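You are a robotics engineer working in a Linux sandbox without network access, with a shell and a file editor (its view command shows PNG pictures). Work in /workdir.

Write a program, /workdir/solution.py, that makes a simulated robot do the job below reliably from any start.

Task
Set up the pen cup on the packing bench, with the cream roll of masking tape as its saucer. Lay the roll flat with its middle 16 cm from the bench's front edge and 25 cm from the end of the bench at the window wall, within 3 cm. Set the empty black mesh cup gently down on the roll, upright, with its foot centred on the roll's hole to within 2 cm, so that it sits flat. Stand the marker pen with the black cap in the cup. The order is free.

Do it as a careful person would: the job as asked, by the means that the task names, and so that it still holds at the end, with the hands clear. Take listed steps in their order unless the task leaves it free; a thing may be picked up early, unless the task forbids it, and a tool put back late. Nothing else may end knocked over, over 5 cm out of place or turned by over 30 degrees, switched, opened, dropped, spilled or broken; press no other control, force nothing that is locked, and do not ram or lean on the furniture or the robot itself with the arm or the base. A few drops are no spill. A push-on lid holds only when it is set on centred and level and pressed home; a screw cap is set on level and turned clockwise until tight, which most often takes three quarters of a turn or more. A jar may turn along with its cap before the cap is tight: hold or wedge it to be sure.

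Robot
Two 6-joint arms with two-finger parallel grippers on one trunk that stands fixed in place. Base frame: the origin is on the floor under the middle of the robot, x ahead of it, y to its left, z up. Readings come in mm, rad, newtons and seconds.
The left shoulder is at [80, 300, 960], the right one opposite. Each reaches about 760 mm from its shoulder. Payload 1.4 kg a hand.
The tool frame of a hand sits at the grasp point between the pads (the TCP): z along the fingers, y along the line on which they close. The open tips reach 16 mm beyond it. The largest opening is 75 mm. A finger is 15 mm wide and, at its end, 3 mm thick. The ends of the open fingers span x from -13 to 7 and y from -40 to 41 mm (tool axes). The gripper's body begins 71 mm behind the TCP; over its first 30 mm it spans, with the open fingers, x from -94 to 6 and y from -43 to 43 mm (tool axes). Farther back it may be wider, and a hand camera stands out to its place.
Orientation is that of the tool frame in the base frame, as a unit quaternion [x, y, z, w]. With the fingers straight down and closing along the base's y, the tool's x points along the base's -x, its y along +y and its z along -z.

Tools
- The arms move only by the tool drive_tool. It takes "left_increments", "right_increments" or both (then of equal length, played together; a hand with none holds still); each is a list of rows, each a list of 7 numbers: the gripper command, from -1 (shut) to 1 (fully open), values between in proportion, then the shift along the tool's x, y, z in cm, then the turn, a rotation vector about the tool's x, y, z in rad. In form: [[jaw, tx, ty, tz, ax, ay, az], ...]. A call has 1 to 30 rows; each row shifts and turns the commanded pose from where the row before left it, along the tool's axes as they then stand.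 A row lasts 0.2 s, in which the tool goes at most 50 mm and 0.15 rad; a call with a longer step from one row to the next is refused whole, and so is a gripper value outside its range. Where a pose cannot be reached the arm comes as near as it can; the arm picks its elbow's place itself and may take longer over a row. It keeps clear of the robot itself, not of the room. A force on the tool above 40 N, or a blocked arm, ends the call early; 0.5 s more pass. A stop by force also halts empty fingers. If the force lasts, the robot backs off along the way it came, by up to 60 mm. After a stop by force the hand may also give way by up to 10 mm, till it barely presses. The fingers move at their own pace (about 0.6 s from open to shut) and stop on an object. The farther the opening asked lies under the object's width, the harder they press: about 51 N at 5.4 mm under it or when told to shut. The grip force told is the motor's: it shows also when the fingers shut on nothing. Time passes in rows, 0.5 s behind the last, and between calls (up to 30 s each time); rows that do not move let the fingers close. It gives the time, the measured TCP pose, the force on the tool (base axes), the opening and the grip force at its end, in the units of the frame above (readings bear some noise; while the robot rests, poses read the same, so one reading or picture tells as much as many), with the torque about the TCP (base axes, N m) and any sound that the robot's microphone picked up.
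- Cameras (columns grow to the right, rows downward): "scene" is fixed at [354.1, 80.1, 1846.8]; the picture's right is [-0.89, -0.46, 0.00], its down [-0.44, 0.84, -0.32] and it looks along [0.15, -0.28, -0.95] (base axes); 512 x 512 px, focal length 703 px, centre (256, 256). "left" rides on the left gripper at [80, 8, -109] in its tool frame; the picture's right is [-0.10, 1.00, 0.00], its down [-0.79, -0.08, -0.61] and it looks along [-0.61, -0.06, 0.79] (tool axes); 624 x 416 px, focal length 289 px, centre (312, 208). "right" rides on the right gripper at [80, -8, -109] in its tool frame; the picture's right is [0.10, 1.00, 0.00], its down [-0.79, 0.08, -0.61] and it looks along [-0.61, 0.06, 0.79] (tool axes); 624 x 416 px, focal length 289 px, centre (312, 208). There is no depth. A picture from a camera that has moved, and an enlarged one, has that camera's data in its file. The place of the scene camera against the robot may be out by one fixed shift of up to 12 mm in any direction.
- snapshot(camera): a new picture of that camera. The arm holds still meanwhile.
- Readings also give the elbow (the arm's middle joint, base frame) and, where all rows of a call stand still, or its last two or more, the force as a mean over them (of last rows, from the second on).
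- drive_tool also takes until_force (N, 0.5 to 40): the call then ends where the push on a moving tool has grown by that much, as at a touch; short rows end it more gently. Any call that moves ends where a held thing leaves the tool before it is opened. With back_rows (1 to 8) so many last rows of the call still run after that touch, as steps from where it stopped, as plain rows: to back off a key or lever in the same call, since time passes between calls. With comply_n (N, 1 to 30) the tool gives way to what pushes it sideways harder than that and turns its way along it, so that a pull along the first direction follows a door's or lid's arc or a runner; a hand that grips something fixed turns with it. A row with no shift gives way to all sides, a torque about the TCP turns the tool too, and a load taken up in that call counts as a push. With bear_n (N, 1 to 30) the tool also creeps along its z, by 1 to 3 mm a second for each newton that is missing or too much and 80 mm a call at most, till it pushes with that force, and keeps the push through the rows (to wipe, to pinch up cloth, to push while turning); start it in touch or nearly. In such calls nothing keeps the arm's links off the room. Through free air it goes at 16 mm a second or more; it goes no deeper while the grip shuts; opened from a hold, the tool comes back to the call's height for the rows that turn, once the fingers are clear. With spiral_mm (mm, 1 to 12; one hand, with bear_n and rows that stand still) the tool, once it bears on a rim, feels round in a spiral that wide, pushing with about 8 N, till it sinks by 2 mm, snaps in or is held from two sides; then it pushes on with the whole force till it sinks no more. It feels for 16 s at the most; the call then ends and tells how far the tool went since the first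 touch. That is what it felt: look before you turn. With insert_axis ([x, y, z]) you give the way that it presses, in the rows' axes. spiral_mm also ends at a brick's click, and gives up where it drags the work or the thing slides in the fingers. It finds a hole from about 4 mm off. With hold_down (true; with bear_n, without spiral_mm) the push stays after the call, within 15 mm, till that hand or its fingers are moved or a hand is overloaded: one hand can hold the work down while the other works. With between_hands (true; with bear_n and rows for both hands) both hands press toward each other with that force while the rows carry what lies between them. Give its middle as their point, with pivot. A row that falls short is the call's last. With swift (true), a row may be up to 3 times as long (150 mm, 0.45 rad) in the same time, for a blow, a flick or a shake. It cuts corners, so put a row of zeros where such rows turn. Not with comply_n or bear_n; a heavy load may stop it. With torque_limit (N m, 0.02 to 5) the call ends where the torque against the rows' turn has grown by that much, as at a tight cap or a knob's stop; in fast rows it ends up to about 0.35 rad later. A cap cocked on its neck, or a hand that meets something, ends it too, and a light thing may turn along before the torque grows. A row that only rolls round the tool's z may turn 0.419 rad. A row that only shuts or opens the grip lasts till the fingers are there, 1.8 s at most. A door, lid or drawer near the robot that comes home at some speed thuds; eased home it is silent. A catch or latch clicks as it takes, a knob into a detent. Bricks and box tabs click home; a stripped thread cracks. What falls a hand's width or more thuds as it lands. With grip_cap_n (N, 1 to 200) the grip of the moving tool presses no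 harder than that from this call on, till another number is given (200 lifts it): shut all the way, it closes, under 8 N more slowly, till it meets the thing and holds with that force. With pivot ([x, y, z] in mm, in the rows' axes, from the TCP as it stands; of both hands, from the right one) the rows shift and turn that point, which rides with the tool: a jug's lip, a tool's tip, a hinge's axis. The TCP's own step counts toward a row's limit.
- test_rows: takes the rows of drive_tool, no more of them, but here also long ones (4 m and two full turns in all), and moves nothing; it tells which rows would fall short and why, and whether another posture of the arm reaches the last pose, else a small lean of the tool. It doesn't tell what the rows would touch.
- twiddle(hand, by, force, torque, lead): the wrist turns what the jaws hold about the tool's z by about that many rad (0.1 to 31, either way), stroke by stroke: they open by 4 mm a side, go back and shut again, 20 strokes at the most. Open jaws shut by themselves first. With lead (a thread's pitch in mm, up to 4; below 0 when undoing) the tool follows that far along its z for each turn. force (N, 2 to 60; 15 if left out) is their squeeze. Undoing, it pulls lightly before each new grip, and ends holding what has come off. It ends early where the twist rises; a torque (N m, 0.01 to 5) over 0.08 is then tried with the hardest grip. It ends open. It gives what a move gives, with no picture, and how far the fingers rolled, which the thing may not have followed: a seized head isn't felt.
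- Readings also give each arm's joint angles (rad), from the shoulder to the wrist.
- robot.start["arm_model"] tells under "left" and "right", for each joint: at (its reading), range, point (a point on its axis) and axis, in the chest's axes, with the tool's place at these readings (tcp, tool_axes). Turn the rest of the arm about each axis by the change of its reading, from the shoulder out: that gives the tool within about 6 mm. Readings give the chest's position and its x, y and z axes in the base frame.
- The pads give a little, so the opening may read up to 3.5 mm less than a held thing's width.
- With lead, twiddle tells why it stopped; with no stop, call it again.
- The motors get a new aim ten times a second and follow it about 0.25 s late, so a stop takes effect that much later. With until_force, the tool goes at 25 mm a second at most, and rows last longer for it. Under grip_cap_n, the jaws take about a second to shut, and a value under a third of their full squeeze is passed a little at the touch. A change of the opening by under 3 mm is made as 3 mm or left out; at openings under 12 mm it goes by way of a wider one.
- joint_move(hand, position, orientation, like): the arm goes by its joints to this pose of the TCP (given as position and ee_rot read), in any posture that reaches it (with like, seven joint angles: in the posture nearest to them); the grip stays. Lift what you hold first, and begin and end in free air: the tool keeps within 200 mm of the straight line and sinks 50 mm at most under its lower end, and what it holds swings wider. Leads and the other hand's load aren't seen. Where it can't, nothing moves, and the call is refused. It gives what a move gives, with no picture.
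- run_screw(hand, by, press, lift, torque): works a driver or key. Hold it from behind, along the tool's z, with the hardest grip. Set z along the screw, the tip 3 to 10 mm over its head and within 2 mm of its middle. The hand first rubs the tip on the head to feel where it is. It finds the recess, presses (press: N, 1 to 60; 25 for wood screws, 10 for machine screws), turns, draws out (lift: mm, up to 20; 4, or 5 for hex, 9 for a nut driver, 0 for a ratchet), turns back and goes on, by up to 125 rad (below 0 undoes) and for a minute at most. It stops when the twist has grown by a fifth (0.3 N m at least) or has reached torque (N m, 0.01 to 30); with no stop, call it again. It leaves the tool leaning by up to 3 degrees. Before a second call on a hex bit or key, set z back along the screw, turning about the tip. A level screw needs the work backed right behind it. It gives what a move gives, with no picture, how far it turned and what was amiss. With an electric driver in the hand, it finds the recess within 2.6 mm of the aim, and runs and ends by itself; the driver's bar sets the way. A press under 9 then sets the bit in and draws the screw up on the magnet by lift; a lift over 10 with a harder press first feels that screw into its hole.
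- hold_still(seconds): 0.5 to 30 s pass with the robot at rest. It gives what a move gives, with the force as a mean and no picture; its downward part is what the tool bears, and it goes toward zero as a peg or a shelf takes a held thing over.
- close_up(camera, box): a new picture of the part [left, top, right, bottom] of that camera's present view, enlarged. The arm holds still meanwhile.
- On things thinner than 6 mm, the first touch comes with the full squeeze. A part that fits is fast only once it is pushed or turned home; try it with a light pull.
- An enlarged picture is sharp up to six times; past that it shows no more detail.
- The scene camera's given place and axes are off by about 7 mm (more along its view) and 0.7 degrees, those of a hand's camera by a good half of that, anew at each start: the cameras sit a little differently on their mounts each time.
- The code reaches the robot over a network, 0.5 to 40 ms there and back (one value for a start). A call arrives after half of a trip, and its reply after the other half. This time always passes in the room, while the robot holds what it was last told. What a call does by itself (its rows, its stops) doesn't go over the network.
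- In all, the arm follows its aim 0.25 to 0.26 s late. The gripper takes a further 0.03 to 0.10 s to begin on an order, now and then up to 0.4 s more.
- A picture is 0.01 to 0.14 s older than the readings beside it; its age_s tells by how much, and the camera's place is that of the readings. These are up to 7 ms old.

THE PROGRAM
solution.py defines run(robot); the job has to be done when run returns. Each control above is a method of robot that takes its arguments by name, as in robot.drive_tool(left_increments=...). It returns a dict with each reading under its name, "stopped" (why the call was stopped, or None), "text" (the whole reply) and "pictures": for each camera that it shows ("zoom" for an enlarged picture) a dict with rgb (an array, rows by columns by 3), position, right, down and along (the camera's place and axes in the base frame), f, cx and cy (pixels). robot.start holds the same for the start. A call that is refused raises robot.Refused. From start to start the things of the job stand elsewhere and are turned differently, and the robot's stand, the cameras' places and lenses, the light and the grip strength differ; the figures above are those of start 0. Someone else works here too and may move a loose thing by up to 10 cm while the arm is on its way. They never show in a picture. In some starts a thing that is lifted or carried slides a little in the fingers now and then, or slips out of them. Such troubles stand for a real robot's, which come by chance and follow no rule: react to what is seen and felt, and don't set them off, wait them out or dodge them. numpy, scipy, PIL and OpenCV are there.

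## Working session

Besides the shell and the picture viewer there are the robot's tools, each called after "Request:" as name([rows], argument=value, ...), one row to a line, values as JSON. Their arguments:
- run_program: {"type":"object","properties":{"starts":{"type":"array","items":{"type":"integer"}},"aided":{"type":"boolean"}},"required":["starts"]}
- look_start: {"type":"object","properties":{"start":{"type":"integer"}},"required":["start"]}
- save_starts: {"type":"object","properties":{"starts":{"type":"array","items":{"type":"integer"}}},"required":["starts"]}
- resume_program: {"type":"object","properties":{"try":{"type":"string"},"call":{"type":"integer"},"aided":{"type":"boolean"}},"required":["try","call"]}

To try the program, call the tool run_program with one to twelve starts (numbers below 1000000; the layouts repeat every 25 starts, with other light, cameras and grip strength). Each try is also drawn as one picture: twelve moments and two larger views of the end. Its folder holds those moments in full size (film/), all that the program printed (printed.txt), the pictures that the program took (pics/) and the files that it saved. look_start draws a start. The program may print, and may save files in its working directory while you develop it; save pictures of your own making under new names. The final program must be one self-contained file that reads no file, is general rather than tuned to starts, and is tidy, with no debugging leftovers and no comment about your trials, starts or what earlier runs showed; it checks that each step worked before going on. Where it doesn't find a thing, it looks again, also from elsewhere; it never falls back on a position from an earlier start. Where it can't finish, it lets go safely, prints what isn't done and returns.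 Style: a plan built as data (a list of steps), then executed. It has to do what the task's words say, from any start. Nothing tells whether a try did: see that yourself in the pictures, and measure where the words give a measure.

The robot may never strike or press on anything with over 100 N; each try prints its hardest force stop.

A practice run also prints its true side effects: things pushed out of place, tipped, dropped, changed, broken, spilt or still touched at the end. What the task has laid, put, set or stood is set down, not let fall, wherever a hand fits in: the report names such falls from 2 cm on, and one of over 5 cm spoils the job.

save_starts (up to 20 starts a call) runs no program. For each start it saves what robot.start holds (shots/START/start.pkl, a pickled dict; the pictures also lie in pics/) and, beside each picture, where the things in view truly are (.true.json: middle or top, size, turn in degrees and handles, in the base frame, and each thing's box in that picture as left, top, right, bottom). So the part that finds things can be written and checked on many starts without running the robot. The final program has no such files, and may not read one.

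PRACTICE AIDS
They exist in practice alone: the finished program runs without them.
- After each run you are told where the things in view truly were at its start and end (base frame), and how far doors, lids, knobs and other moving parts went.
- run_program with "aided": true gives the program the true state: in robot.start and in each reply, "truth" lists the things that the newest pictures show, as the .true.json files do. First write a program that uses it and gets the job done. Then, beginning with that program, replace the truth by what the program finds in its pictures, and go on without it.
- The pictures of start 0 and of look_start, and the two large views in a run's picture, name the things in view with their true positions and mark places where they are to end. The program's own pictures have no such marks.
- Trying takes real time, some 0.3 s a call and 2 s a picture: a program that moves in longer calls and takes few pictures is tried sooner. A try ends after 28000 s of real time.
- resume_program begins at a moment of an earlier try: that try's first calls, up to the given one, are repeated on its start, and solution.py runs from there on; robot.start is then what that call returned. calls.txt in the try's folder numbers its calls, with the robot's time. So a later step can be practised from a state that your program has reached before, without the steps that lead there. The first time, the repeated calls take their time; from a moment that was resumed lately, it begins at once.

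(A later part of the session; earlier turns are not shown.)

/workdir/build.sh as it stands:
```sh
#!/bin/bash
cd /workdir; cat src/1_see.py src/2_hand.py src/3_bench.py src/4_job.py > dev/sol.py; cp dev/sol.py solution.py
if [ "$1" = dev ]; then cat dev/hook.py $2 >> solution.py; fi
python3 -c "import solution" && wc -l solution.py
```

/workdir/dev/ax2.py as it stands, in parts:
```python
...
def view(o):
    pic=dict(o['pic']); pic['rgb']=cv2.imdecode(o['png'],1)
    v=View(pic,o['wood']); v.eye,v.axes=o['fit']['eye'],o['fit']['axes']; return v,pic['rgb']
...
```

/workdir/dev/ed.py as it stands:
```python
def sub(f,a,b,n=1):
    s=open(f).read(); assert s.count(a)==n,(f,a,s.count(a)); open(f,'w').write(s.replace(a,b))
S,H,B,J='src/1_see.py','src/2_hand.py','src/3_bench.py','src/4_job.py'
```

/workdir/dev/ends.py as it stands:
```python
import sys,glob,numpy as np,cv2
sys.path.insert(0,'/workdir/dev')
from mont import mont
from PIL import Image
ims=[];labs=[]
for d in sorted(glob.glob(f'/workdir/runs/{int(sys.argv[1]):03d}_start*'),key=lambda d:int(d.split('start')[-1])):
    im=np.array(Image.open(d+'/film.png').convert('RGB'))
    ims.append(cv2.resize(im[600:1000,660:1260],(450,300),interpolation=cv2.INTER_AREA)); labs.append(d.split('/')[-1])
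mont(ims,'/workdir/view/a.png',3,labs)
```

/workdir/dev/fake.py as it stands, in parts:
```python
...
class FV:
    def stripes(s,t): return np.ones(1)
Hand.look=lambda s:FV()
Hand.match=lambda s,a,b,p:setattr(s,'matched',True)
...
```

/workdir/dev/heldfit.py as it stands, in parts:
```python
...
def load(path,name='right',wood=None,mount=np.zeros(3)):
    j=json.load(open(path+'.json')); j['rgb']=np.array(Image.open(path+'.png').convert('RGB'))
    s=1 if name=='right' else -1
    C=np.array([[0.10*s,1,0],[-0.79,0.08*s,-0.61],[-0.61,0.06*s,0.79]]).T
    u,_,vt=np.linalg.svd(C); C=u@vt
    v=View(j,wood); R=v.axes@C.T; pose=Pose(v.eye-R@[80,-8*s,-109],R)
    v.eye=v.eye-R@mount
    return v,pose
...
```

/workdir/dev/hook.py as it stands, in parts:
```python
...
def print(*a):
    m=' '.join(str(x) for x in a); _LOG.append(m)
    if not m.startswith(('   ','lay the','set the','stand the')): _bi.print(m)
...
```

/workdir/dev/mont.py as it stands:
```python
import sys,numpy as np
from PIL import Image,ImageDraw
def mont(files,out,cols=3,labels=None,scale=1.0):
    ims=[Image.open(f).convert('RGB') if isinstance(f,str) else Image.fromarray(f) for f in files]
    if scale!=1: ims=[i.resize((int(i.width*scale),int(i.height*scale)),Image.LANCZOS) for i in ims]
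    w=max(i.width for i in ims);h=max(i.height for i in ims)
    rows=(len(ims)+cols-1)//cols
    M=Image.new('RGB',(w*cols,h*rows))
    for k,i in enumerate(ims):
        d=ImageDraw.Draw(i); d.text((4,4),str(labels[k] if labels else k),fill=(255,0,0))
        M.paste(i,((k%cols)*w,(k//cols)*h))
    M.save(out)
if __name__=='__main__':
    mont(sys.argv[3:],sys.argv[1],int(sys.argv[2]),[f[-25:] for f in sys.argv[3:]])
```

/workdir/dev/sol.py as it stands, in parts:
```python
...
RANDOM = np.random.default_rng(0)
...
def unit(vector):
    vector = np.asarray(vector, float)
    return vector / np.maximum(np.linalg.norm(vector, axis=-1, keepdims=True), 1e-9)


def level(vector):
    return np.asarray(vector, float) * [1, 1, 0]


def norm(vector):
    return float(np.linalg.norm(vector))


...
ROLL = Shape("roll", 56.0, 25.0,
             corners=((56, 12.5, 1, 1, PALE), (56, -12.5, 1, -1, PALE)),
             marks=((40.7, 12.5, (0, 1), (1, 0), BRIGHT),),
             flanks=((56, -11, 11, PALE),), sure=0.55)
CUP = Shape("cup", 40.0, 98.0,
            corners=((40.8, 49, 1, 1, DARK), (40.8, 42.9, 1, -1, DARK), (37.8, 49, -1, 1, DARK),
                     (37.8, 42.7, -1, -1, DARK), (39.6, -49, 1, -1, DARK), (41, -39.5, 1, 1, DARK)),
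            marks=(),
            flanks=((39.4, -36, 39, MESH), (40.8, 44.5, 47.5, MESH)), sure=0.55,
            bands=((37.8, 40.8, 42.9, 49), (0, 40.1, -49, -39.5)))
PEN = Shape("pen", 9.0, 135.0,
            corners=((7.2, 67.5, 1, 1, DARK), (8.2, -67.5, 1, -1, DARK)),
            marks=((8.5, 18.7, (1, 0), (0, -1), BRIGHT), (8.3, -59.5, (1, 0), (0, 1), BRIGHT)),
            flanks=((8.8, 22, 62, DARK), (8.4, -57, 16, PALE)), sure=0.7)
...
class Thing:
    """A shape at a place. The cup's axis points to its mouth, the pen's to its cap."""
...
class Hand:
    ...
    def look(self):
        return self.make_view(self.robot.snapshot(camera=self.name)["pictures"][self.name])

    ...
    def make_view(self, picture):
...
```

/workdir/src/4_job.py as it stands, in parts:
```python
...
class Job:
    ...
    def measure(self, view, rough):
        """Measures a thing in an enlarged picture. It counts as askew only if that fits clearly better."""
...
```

```bash
cd /workdir && cat > dev/ax10.py <<'E'
"""Job.measure on all stored survey close-ups"""
import sys; sys.path.insert(0,'/workdir/dev')
from ax2 import *
SH={'cup':CUP,'pen':PEN,'roll':ROLL}
def one(d):
    try: L=pickle.load(open(d+'/looks.pkl','rb'))
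    except Exception: return []
    out=[];seen=set()
    for i,l in enumerate(L):
        if l['tag']!='survey' or l['pic']['f']<1500 or not l['fits']: continue
        f=max(l['fits'],key=lambda f:f['q']); T=l['truth']; s=f['shape']
        if s=='cup' or s not in T or norm(level(f['middle']-T[s]['centre']))>45 or f['q']<0.7 or T[s]['centre'][2]>900: continue
        if s=='roll' and 'cup' in T and T['cup']['centre'][2]>920: continue
        key=(s,round(T[s]['centre'][0]/4),round(T[s]['centre'][1]/4))
        if key in seen: continue
        seen.add(key)
        v,_=view(dict(l,fit=f)); j=Job.__new__(Job); j.bench=type('B',(),{'things':{}})(); j.close_up=lambda *a:v
        t=j.measure(None,Thing(SH[s],f['middle']+RANDOM.normal(size=3)*[1,1,4],f['axis']))
        dd=t.middle-f['middle']; u=unit(v.eye-t.middle)
        out.append((s=='pen',T[s]['tilt'],np.degrees(t.askew),t.quality,f['q'],norm(dd-u*(dd@u))))
    return out
if __name__=='__main__':
    ds=[d for d in sorted(glob.glob('runs/*')) if int(d[5:8])>=11]
    with Pool(2) as P: A=np.array(sum(P.map(one,ds,1),[]))
    np.set_printoptions(precision=2,suppress=True,linewidth=200)
    for k in (0,1):
        B=A[A[:,0]==k]; print(k,len(B),'min q',np.sort(B[:,3])[:5],'max off',np.sort(B[:,5])[-5:]); print(B[(B[:,2]>2.8)|(B[:,1]>2)][:12,1:])
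E
time python3 dev/ax10.py
```

```text
0 206 min q [0.77 0.84 0.84 0.86 0.87] max off [0.48 0.61 0.79 0.83 1.43]
[]
1 157 min q [0.75 0.85 0.89 0.9  0.91] max off [0.53 0.54 0.58 0.59 0.69]
[[ 18.     0.07   0.92   0.93   0.01]
 [ 54.     0.03   1.     1.     0.1 ]
 [152.     0.03   0.75   0.87   0.69]
 [126.     0.01   0.95   0.98   0.53]
 [126.     0.     0.96   0.98   0.54]
 [108.     0.01   0.92   0.92   0.05]
 [ 54.     0.01   1.     1.     0.06]
 [ 18.     0.01   0.91   0.91   0.06]
 [ 18.     0.02   0.94   0.99   0.58]
 [ 36.     0.     0.97   0.97   0.01]
 [ 18.     0.01   1.     1.     0.05]
 [ 54.     0.01   1.     1.     0.01]]
real	0m52.377s
user	1m37.328s
sys	0m3.434s
```

Request:
resume_program(try="054_start181", call=149)

```text
start 181: the program crashed; ended at 174 s after 0 calls; force stops 0; side effects: none; picture: runs/057_start181/film.png
truly, at the start (base frame, mm): masking tape middle [492.0, -236.0, 862.0], turned -83.0 degrees; pen pot middle [679.0, -89.0, 899.0], turned 117.0 degrees; marker pen middle [426.0, -3.0, 859.0], turned 96.0 degrees; pick-up card middle [530.0, 130.0, 850.0], turned -86.0 degrees; rubber stamp middle [690.0, 150.0, 889.0], turned -82.0 degrees; top drawer middle [611.0, 30.0, 641.0], slid to 0.0 (shut 0.0, open 328.0); parcel scale middle [805.0, 400.0, 1060.0], turned -90.0 degrees
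truly, at the end (base frame, mm): masking tape middle [553.0, -48.0, 862.0], turned -69.0 degrees; pen pot middle [564.0, -47.0, 924.0], turned 118.0 degrees; marker pen middle [581.0, -46.0, 945.0], turned 178.0 degrees; pick-up card middle [530.0, 130.0, 850.0], turned -86.0 degrees
truly, parts that move: top drawer slides from 0 (shut) to 328 (open) mm: 0 at the start, 0 to 0 on the way, 0 at the end; second drawer slides from 0 (shut) to 328 (open) mm: 0 at the start, 0 to 0 on the way, 0 at the end
Traceback (most recent call last):
  File "solution.py", line 1571, in run
    job = Job(robot)
  File "solution.py", line 968, in __init__
    self.right, self.left = Hand(robot, "right"), Hand(robot, "left")
                            ~~~~^^^^^^^^^^^^^^^^
  File "solution.py", line 471, in __init__
    self.first_look = self.pose, self.make_view(robot.start["pictures"][name])
                                                ~~~~~~~~~~~~~~~~~~~~~~~^^^^^^
KeyError: 'right'
```

```bash
cd /workdir && grep -n "robot.start\|first_look" src/*.py dev/hook.py dev/fake.py | cut -c1-170; sed -n '/^class Hand/,/def pose/p' src/2_hand.py | head -50; grep -n -A6 "def look\|def make_view" src/2_hand.py
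```

```text
src/2_hand.py:77:        chest = np.array(robot.start["chest position"], float)
src/2_hand.py:85:        self.note(robot.start)
src/2_hand.py:87:        self.first_look = self.pose, self.make_view(robot.start["pictures"][name])
src/2_hand.py:258:        first, view = self.first_look
dev/fake.py:26:        v=View(s.robot.start['pictures']['scene'])
class Hand:
    """One arm. Its poses are told in the scene camera's frame; aim and read are in the robot's own."""

    def __init__(self, robot, name):
        self.robot, self.name = robot, name
        self.side = 1 if name == "left" else -1
        chest = np.array(robot.start["chest position"], float)
        self.base = chest + [60, 300 * self.side, 0]
        self.rest, self.other_wrist = waiting(chest, self.side), waiting(chest, -self.side).carry(WRIST[None])[0]
        self.bias, self.twist, self.matched = np.zeros(3), np.eye(3), False
        self.mounts, self.wood = [], None
        self.jaw, self.parked = 1.0, False
        self.load = self.origin = None
        self.failed, self.way_out = [], UP
        self.note(robot.start)
        self.aim = self.read
        self.first_look = self.pose, self.make_view(robot.start["pictures"][name])

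    def note(self, reply):
        self.read = Pose(np.array(reply[self.name + "_position"], float),
                         Rotation.from_quat(reply[self.name + "_ee_rot"]).as_matrix())
        self.opening = reply[self.name + "_opening"]
        self.bearing = reply[self.name + "_wrist_force"][2]
        self.elbow = np.array(reply[self.name + "_elbow"], float)

    @property
    def pose(self):
253:    def look(self):
254-        return self.make_view(self.robot.snapshot(camera=self.name)["pictures"][self.name])
255-
256-    def framing(self, pose, point):
257-        """How many pixels within its camera's picture a point would lie, from a pose."""
258-        first, view = self.first_look
259-        pixel = view.project(first.at + first.axes @ pose.axes.T @ (point - pose.at))
--
262:    def make_view(self, picture):
263-        view = View(picture, self.wood)
264-        self.wood = view.wood
265-        if len(self.mounts) < 5 and self.opening > 30 and self.load is None:
266-            self.find_mount(view)
267-        mount = np.median(self.mounts, 0) if self.mounts else np.zeros(3)
268-        pose, back = self.pose, self.read.axes.T
```

```bash
cd /workdir && python3 - <<'E'
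import sys; sys.path.insert(0,'dev')
from ed import *
sub(H,'self.first_look = self.pose, self.make_view(robot.start["pictures"][name])','self.first_look = self.pose, self.look()')
s=open('dev/fake.py').read()
s=s.replace("Hand.look=lambda s:FV()","Hand.look=lambda s:FV() if hasattr(s,'first_look') else s.make_view(s.robot.start['pictures'][s.name])")
open('dev/fake.py','w').write(s)
E
./build.sh && cp solution.py cand_056.py && cp solution.py dev/sol.py
```

```text
1594 solution.py
```

Request:
resume_program(try="054_start181", call=149)

```text
start 181: the program ran to its end; ended at 189 s after 17 calls; force stops 0; side effects: none; picture: runs/058_start181/film.png
truly, at the start (base frame, mm): masking tape middle [492.0, -236.0, 862.0], turned -83.0 degrees; pen pot middle [679.0, -89.0, 899.0], turned 117.0 degrees; marker pen middle [426.0, -3.0, 859.0], turned 96.0 degrees; pick-up card middle [530.0, 130.0, 850.0], turned -86.0 degrees; rubber stamp middle [690.0, 150.0, 889.0], turned -82.0 degrees; top drawer middle [611.0, 30.0, 641.0], slid to 0.0 (shut 0.0, open 328.0); parcel scale middle [805.0, 400.0, 1060.0], turned -90.0 degrees
truly, at the end (base frame, mm): masking tape middle [553.0, -48.0, 862.0], turned -69.0 degrees; pen pot middle [564.0, -47.0, 924.0], turned 118.0 degrees; marker pen middle [581.0, -46.0, 945.0], turned 178.0 degrees; parcel scale tare button middle [606.0, 340.0, 914.0], slid to -0.0 (shut 0.0, open 2.0); pick-up card middle [530.0, 130.0, 850.0], turned -86.0 degrees
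truly, parts that move: top drawer slides from 0 (shut) to 328 (open) mm: 0 at the start, 0 to 0 on the way, 0 at the end; parcel scale tare button slides from 0 (shut) to 2 (open) mm: -0 at the start, -0 to -0 on the way, -0 at the end
all done
```

Request:
run_program(starts=[184,185,186,187,188,189,190,191,192,193,194,195])

```text
start 184: the program ran to its end; ended at 210 s after 188 calls; force stops 0; side effects: none; picture: runs/059_start184/film.png
truly, at the start (base frame, mm): masking tape middle [479.0, -229.0, 862.0], turned -107.0 degrees; pen pot middle [713.0, -48.0, 899.0], turned -137.0 degrees; marker pen middle [413.0, -43.0, 859.0], turned 97.0 degrees; pick-up card middle [530.0, 130.0, 850.0], turned -86.0 degrees; rubber stamp middle [690.0, 150.0, 889.0], turned -82.0 degrees; top drawer middle [611.0, 30.0, 641.0], slid to 0.0 (shut 0.0, open 328.0); parcel scale middle [805.0, 400.0, 1060.0], turned -90.0 degrees
truly, at the end (base frame, mm): masking tape middle [551.0, -47.0, 862.0], turned -89.0 degrees; pen pot middle [558.0, -46.0, 924.0], turned -167.0 degrees; marker pen middle [575.0, -40.0, 946.0], turned 175.0 degrees; pick-up card middle [530.0, 130.0, 850.0], turned -86.0 degrees
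truly, parts that move: top drawer slides from 0 (shut) to 328 (open) mm: 0 at the start, 0 to 0 on the way, 0 at the end; parcel scale tare button slides from 0 (shut) to 2 (open) mm: -0 at the start, -0 to -0 on the way, -0 at the end; ink pad lid turns from 0 (shut) to 170 (open) degrees: 170 at the start, 170 to 170 on the way, 170 at the end; second drawer slides from 0 (shut) to 328 (open) mm: 0 at the start, 0 to 0 on the way, 0 at the end
lay the roll at its place
set the cup on the roll
the right hand was stopped: stopped in row 6 (right hand): the held thing left the tool; the commanded pose is now the measured one
set the cup on the roll
stand the pen in the cup
the pen has been moved by 103 mm
all done

start 185: the program ran to its end; ended at 174 s after 151 calls; force stops 0; side effects: none; picture: runs/059_start185/film.png
truly, at the start (base frame, mm): masking tape middle [480.0, -246.0, 862.0], turned 179.0 degrees; pen pot middle [657.0, -204.0, 899.0], turned -40.0 degrees; marker pen middle [441.0, 31.0, 859.0], turned 119.0 degrees; parcel scale tare button middle [606.0, 340.0, 914.0], slid to -0.0 (shut 0.0, open 2.0); pick-up card middle [530.0, 130.0, 850.0], turned -86.0 degrees; rubber stamp middle [690.0, 150.0, 889.0], turned -82.0 degrees; top drawer middle [611.0, 30.0, 641.0], slid to 0.0 (shut 0.0, open 328.0); parcel scale middle [805.0, 400.0, 1060.0], turned -90.0 degrees
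truly, at the end (base frame, mm): masking tape middle [553.0, -51.0, 862.0], turned -164.0 degrees; pen pot middle [561.0, -51.0, 924.0], turned -37.0 degrees; marker pen middle [581.0, -51.0, 946.0], turned -6.0 degrees; parcel scale tare button middle [606.0, 340.0, 914.0], slid to -0.0 (shut 0.0, open 2.0); pick-up card middle [530.0, 130.0, 850.0], turned -86.0 degrees
truly, parts that move: parcel scale tare button slides from 0 (shut) to 2 (open) mm: -0 at the start, -0 to -0 on the way, -0 at the end; top drawer slides from 0 (shut) to 328 (open) mm: 0 at the start, 0 to 0 on the way, 0 at the end; ink pad lid turns from 0 (shut) to 170 (open) degrees: 170 at the start, 170 to 170 on the way, 170 at the end; second drawer slides from 0 (shut) to 328 (open) mm: 0 at the start, 0 to 0 on the way, 0 at the end
lay the roll at its place
set the cup on the roll
stand the pen in the cup
all done

start 186: the program ran to its end; ended at 180 s after 159 calls; force stops 0; side effects: none; picture: runs/059_start186/film.png
truly, at the start (base frame, mm): masking tape middle [499.0, -211.0, 862.0], turned 12.0 degrees; pen pot middle [684.0, -85.0, 899.0], turned 152.0 degrees; marker pen middle [387.0, -82.0, 859.0], turned 99.0 degrees; parcel scale tare button middle [556.0, 340.0, 914.0], slid to -0.0 (shut 0.0, open 2.0); pick-up card middle [480.0, 130.0, 850.0], turned -86.0 degrees; rubber stamp middle [640.0, 150.0, 889.0], turned -82.0 degrees; parcel scale middle [755.0, 400.0, 1060.0], turned -90.0 degrees; top drawer middle [561.0, 30.0, 641.0], slid to 0.0 (shut 0.0, open 328.0); tape dispenser middle [800.0, -180.0, 886.0], turned 0.0 degrees; ink pad middle [804.0, 130.0, 857.0], turned -90.0 degrees
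truly, at the end (base frame, mm): masking tape middle [506.0, -51.0, 862.0], turned 27.0 degrees; pen pot middle [512.0, -48.0, 924.0], turned 163.0 degrees; marker pen middle [529.0, -42.0, 945.0], turned -147.0 degrees; parcel scale tare button middle [556.0, 340.0, 914.0], slid to -0.0 (shut 0.0, open 2.0); pick-up card middle [480.0, 130.0, 850.0], turned -86.0 degrees
truly, parts that move: parcel scale tare button slides from 0 (shut) to 2 (open) mm: -0 at the start, -0 to -0 on the way, -0 at the end; top drawer slides from 0 (shut) to 328 (open) mm: 0 at the start, 0 to 0 on the way, 0 at the end; ink pad lid turns from 0 (shut) to 170 (open) degrees: 170 at the start, 170 to 170 on the way, 170 at the end; second drawer slides from 0 (shut) to 328 (open) mm: 0 at the start, 0 to 0 on the way, 0 at the end
lay the roll at its place
set the cup on the roll
stand the pen in the cup
all done

start 187: the program ran to its end; ended at 185 s after 157 calls; force stops 0; side effects: none; picture: runs/059_start187/film.png
truly, at the start (base frame, mm): masking tape middle [445.0, -238.0, 862.0], turned -15.0 degrees; pen pot middle [700.0, -222.0, 899.0], turned 178.0 degrees; marker pen middle [419.0, 70.0, 859.0], turned -102.0 degrees; parcel scale tare button middle [606.0, 340.0, 914.0], slid to -0.0 (shut 0.0, open 2.0); pick-up card middle [530.0, 130.0, 850.0], turned -86.0 degrees; rubber stamp middle [690.0, 150.0, 889.0], turned -82.0 degrees; calculator middle [539.0, 65.0, 600.0], turned -60.0 degrees; top drawer middle [611.0, 30.0, 641.0], slid to 0.0 (shut 0.0, open 328.0); parcel scale middle [805.0, 400.0, 1060.0], turned -90.0 degrees
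truly, at the end (base frame, mm): masking tape middle [554.0, -53.0, 862.0], turned 2.0 degrees; pen pot middle [567.0, -57.0, 924.0], turned -171.0 degrees; marker pen middle [586.0, -63.0, 946.0], turned 162.0 degrees; parcel scale tare button middle [606.0, 340.0, 914.0], slid to -0.0 (shut 0.0, open 2.0); pick-up card middle [530.0, 130.0, 850.0], turned -86.0 degrees
truly, parts that move: parcel scale tare button slides from 0 (shut) to 2 (open) mm: -0 at the start, -0 to -0 on the way, -0 at the end; top drawer slides from 0 (shut) to 328 (open) mm: 0 at the start, 0 to 0 on the way, 0 at the end; ink pad lid turns from 0 (shut) to 170 (open) degrees: 170 at the start, 170 to 170 on the way, 170 at the end; second drawer slides from 0 (shut) to 328 (open) mm: 0 at the start, 0 to 0 on the way, 0 at the end
lay the roll at its place
set the cup on the roll
stand the pen in the cup
all done

start 188: the program ran to its end; ended at 170 s after 157 calls; force stops 0; side effects: none; picture: runs/059_start188/film.png
truly, at the start (base frame, mm): masking tape middle [448.0, -249.0, 862.0], turned -155.0 degrees; pen pot middle [691.0, -153.0, 899.0], turned -8.0 degrees; marker pen middle [410.0, -66.0, 859.0], turned -85.0 degrees; parcel scale tare button middle [606.0, 290.0, 914.0], slid to -0.0 (shut 0.0, open 2.0); pick-up card middle [530.0, 80.0, 850.0], turned -86.0 degrees; rubber stamp middle [690.0, 100.0, 889.0], turned -82.0 degrees; parcel scale middle [805.0, 350.0, 1060.0], turned -90.0 degrees; calculator middle [539.0, 15.0, 600.0], turned -60.0 degrees
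truly, at the end (base frame, mm): masking tape middle [552.0, -98.0, 862.0], turned -146.0 degrees; pen pot middle [560.0, -100.0, 924.0], turned 4.0 degrees; marker pen middle [576.0, -101.0, 945.0], turned 167.0 degrees; parcel scale tare button middle [606.0, 290.0, 914.0], slid to -0.0 (shut 0.0, open 2.0)
truly, parts that move: parcel scale tare button slides from 0 (shut) to 2 (open) mm: -0 at the start, -0 to -0 on the way, -0 at the end; top drawer slides from 0 (shut) to 328 (open) mm: 0 at the start, 0 to 0 on the way, 0 at the end; ink pad lid turns from 0 (shut) to 170 (open) degrees: 170 at the start, 170 to 170 on the way, 170 at the end; second drawer slides from 0 (shut) to 328 (open) mm: 0 at the start, 0 to 0 on the way, 0 at the end
lay the roll at its place
set the cup on the roll
stand the pen in the cup
all done

start 189: the program ran to its end; ended at 188 s after 170 calls; force stops 0; side effects: none; picture: runs/059_start189/film.png
truly, at the start (base frame, mm): masking tape middle [536.0, -198.0, 862.0], turned 75.0 degrees; pen pot middle [669.0, -309.0, 899.0], turned 7.0 degrees; marker pen middle [427.0, -92.0, 859.0], turned -81.0 degrees; parcel scale tare button middle [606.0, 290.0, 914.0], slid to -0.0 (shut 0.0, open 2.0); pick-up card middle [530.0, 80.0, 850.0], turned -86.0 degrees; rubber stamp middle [690.0, 100.0, 889.0], turned -82.0 degrees; parcel scale middle [805.0, 350.0, 1060.0], turned -90.0 degrees; top drawer middle [611.0, -20.0, 641.0], slid to 0.0 (shut 0.0, open 328.0)
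truly, at the end (base frame, mm): masking tape middle [553.0, -97.0, 862.0], turned 86.0 degrees; pen pot middle [558.0, -97.0, 924.0], turned 26.0 degrees; marker pen middle [576.0, -95.0, 946.0], turned -169.0 degrees; parcel scale tare button middle [606.0, 290.0, 914.0], slid to -0.0 (shut 0.0, open 2.0); pick-up card middle [530.0, 80.0, 850.0], turned -86.0 degrees
truly, parts that move: parcel scale tare button slides from 0 (shut) to 2 (open) mm: -0 at the start, -0 to -0 on the way, -0 at the end; top drawer slides from 0 (shut) to 328 (open) mm: 0 at the start, 0 to 0 on the way, 0 at the end; ink pad lid turns from 0 (shut) to 170 (open) degrees: 170 at the start, 170 to 170 on the way, 170 at the end; second drawer slides from 0 (shut) to 328 (open) mm: 0 at the start, 0 to 0 on the way, 0 at the end
lay the roll at its place
set the cup on the roll
the cup has been moved by 55 mm
the cup has been moved by 19 mm
stand the pen in the cup
all done

start 190: the program ran to its end; ended at 196 s after 162 calls; force stops 0; side effects: none; picture: runs/059_start190/film.png
truly, at the start (base frame, mm): masking tape middle [542.0, -155.0, 862.0], turned 116.0 degrees; pen pot middle [695.0, -228.0, 899.0], turned -150.0 degrees; marker pen middle [427.0, 37.0, 859.0], turned -95.0 degrees; pick-up card middle [530.0, 130.0, 850.0], turned -86.0 degrees; rubber stamp middle [690.0, 150.0, 889.0], turned -82.0 degrees; top drawer middle [611.0, 30.0, 641.0], slid to 0.0 (shut 0.0, open 328.0); parcel scale middle [805.0, 400.0, 1060.0], turned -90.0 degrees
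truly, at the end (base frame, mm): masking tape middle [550.0, -47.0, 862.0], turned 129.0 degrees; pen pot middle [559.0, -46.0, 924.0], turned -137.0 degrees; marker pen middle [581.0, -41.0, 946.0], turned -155.0 degrees; pick-up card middle [530.0, 130.0, 850.0], turned -86.0 degrees
truly, parts that move: top drawer slides from 0 (shut) to 328 (open) mm: 0 at the start, 0 to 0 on the way, 0 at the end; parcel scale tare button slides from 0 (shut) to 2 (open) mm: -0 at the start, -0 to -0 on the way, -0 at the end; ink pad lid turns from 0 (shut) to 170 (open) degrees: 170 at the start, 170 to 170 on the way, 170 at the end; second drawer slides from 0 (shut) to 328 (open) mm: 0 at the start, 0 to 0 on the way, 0 at the end
lay the roll at its place
set the cup on the roll
stand the pen in the cup
all done

start 191: the program ran to its end; ended at 183 s after 165 calls; force stops 0; side effects: none; picture: runs/059_start191/film.png
truly, at the start (base frame, mm): masking tape middle [481.0, -273.0, 862.0], turned 7.0 degrees; pen pot middle [681.0, -138.0, 899.0], turned -11.0 degrees; marker pen middle [380.0, -95.0, 859.0], turned 106.0 degrees; parcel scale tare button middle [556.0, 290.0, 914.0], slid to -0.0 (shut 0.0, open 2.0); pick-up card middle [480.0, 80.0, 850.0], turned -86.0 degrees; rubber stamp middle [640.0, 100.0, 889.0], turned -82.0 degrees; parcel scale middle [755.0, 350.0, 1060.0], turned -90.0 degrees; top drawer middle [561.0, -20.0, 641.0], slid to 0.0 (shut 0.0, open 328.0); tape dispenser middle [800.0, -230.0, 886.0], turned 0.0 degrees
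truly, at the end (base frame, mm): masking tape middle [507.0, -103.0, 862.0], turned 29.0 degrees; pen pot middle [518.0, -104.0, 924.0], turned -5.0 degrees; marker pen middle [536.0, -105.0, 946.0], turned 167.0 degrees; parcel scale tare button middle [556.0, 290.0, 914.0], slid to -0.0 (shut 0.0, open 2.0); pick-up card middle [480.0, 80.0, 850.0], turned -86.0 degrees
truly, parts that move: parcel scale tare button slides from 0 (shut) to 2 (open) mm: -0 at the start, -0 to -0 on the way, -0 at the end; top drawer slides from 0 (shut) to 328 (open) mm: 0 at the start, 0 to 0 on the way, 0 at the end; ink pad lid turns from 0 (shut) to 170 (open) degrees: 170 at the start, 170 to 170 on the way, 170 at the end; second drawer slides from 0 (shut) to 328 (open) mm: 0 at the start, 0 to 0 on the way, 0 at the end
lay the roll at its place
the roll has been moved by 79 mm
set the cup on the roll
stand the pen in the cup
all done

start 192: the program ran to its end; ended at 171 s after 154 calls; force stops 0; side effects: none; picture: runs/059_start192/film.png
truly, at the start (base frame, mm): masking tape middle [484.0, -130.0, 862.0], turned 94.0 degrees; pen pot middle [633.0, -194.0, 899.0], turned -33.0 degrees; marker pen middle [361.0, 21.0, 859.0], turned -80.0 degrees; pick-up card middle [480.0, 130.0, 850.0], turned -86.0 degrees; rubber stamp middle [640.0, 150.0, 889.0], turned -82.0 degrees; parcel scale middle [755.0, 400.0, 1060.0], turned -90.0 degrees; top drawer middle [561.0, 30.0, 641.0], slid to 0.0 (shut 0.0, open 328.0); tape dispenser middle [800.0, -180.0, 886.0], turned 0.0 degrees; ink pad middle [804.0, 130.0, 857.0], turned -90.0 degrees
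truly, at the end (base frame, mm): masking tape middle [504.0, -46.0, 862.0], turned 97.0 degrees; pen pot middle [517.0, -46.0, 924.0], turned 0.0 degrees; marker pen middle [535.0, -44.0, 946.0], turned 175.0 degrees; pick-up card middle [480.0, 130.0, 850.0], turned -86.0 degrees
truly, parts that move: top drawer slides from 0 (shut) to 328 (open) mm: 0 at the start, 0 to 0 on the way, 0 at the end; parcel scale tare button slides from 0 (shut) to 2 (open) mm: -0 at the start, -0 to -0 on the way, -0 at the end; ink pad lid turns from 0 (shut) to 170 (open) degrees: 170 at the start, 170 to 170 on the way, 170 at the end; second drawer slides from 0 (shut) to 328 (open) mm: 0 at the start, 0 to 0 on the way, 0 at the end
lay the roll at its place
set the cup on the roll
stand the pen in the cup
all done

start 193: the program ran to its end; ended at 193 s after 167 calls; force stops 0; side effects: none; picture: runs/059_start193/film.png
truly, at the start (base frame, mm): masking tape middle [496.0, -233.0, 862.0], turned 65.0 degrees; pen pot middle [667.0, -259.0, 899.0], turned -69.0 degrees; marker pen middle [464.0, 56.0, 859.0], turned -100.0 degrees; parcel scale tare button middle [606.0, 290.0, 914.0], slid to -0.0 (shut 0.0, open 2.0); pick-up card middle [530.0, 80.0, 850.0], turned -86.0 degrees; rubber stamp middle [690.0, 100.0, 889.0], turned -82.0 degrees; parcel scale middle [805.0, 350.0, 1060.0], turned -90.0 degrees; top drawer middle [611.0, -20.0, 641.0], slid to 0.0 (shut 0.0, open 328.0)
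truly, at the end (base frame, mm): masking tape middle [555.0, -99.0, 862.0], turned 84.0 degrees; pen pot middle [565.0, -98.0, 924.0], turned -51.0 degrees; marker pen middle [583.0, -103.0, 945.0], turned -175.0 degrees; parcel scale tare button middle [606.0, 290.0, 914.0], slid to -0.0 (shut 0.0, open 2.0); pick-up card middle [528.0, 80.0, 850.0], turned -86.0 degrees
truly, parts that move: parcel scale tare button slides from 0 (shut) to 2 (open) mm: -0 at the start, -0 to -0 on the way, -0 at the end; top drawer slides from 0 (shut) to 328 (open) mm: 0 at the start, 0 to 0 on the way, 0 at the end; ink pad lid turns from 0 (shut) to 170 (open) degrees: 170 at the start, 170 to 170 on the way, 170 at the end; second drawer slides from 0 (shut) to 328 (open) mm: 0 at the start, 0 to 0 on the way, 0 at the end
lay the roll at its place
set the cup on the roll
the cup has been moved by 77 mm
stand the pen in the cup
all done

start 194: the program ran to its end; ended at 172 s after 149 calls; force stops 0; side effects: none; picture: runs/059_start194/film.png
truly, at the start (base frame, mm): masking tape middle [558.0, -181.0, 862.0], turned 82.0 degrees; pen pot middle [696.0, -66.0, 899.0], turned 162.0 degrees; marker pen middle [427.0, -17.0, 859.0], turned -119.0 degrees; pick-up card middle [530.0, 130.0, 850.0], turned -86.0 degrees; rubber stamp middle [690.0, 150.0, 889.0], turned -82.0 degrees; top drawer middle [611.0, 30.0, 641.0], slid to 0.0 (shut 0.0, open 328.0); parcel scale middle [805.0, 400.0, 1060.0], turned -90.0 degrees
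truly, at the end (base frame, mm): masking tape middle [555.0, -50.0, 862.0], turned 94.0 degrees; pen pot middle [562.0, -51.0, 924.0], turned 173.0 degrees; marker pen middle [583.0, -53.0, 946.0], turned -175.0 degrees; pick-up card middle [530.0, 130.0, 850.0], turned -86.0 degrees
truly, parts that move: top drawer slides from 0 (shut) to 328 (open) mm: 0 at the start, 0 to 0 on the way, 0 at the end; parcel scale tare button slides from 0 (shut) to 2 (open) mm: -0 at the start, -0 to -0 on the way, -0 at the end; ink pad lid turns from 0 (shut) to 170 (open) degrees: 170 at the start, 170 to 170 on the way, 170 at the end; second drawer slides from 0 (shut) to 328 (open) mm: 0 at the start, 0 to 0 on the way, 0 at the end
lay the roll at its place
set the cup on the roll
stand the pen in the cup
all done

start 195: the program ran to its end; ended at 173 s after 154 calls; force stops 0; side effects: none; picture: runs/059_start195/film.png
truly, at the start (base frame, mm): masking tape middle [451.0, -175.0, 862.0], turned 115.0 degrees; pen pot middle [631.0, -207.0, 899.0], turned 14.0 degrees; marker pen middle [421.0, 49.0, 859.0], turned -59.0 degrees; pick-up card middle [530.0, 130.0, 850.0], turned -86.0 degrees; parcel scale tare button middle [606.0, 340.0, 914.0], slid to -0.0 (shut 0.0, open 2.0); rubber stamp middle [690.0, 150.0, 889.0], turned -82.0 degrees; top drawer middle [611.0, 30.0, 641.0], slid to 0.0 (shut 0.0, open 328.0); parcel scale middle [805.0, 400.0, 1060.0], turned -90.0 degrees
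truly, at the end (base frame, mm): masking tape middle [554.0, -48.0, 862.0], turned 125.0 degrees; pen pot middle [560.0, -50.0, 924.0], turned 25.0 degrees; marker pen middle [577.0, -52.0, 946.0], turned 160.0 degrees; parcel scale tare button middle [606.0, 340.0, 914.0], slid to -0.0 (shut 0.0, open 2.0); pick-up card middle [530.0, 130.0, 850.0], turned -86.0 degrees
truly, parts that move: parcel scale tare button slides from 0 (shut) to 2 (open) mm: -0 at the start, -0 to -0 on the way, -0 at the end; top drawer slides from 0 (shut) to 328 (open) mm: 0 at the start, 0 to 0 on the way, 0 at the end; ink pad lid turns from 0 (shut) to 170 (open) degrees: 170 at the start, 170 to 170 on the way, 170 at the end; second drawer slides from 0 (shut) to 328 (open) mm: 0 at the start, 0 to 0 on the way, 0 at the end
lay the roll at its place
set the cup on the roll
stand the pen in the cup
all done
```

```bash
cd /workdir && cp solution.py good_059.py && rm -rf src_059 && cp -r src src_059 && python3 dev/ends.py 059
```

```text
(no output)
```

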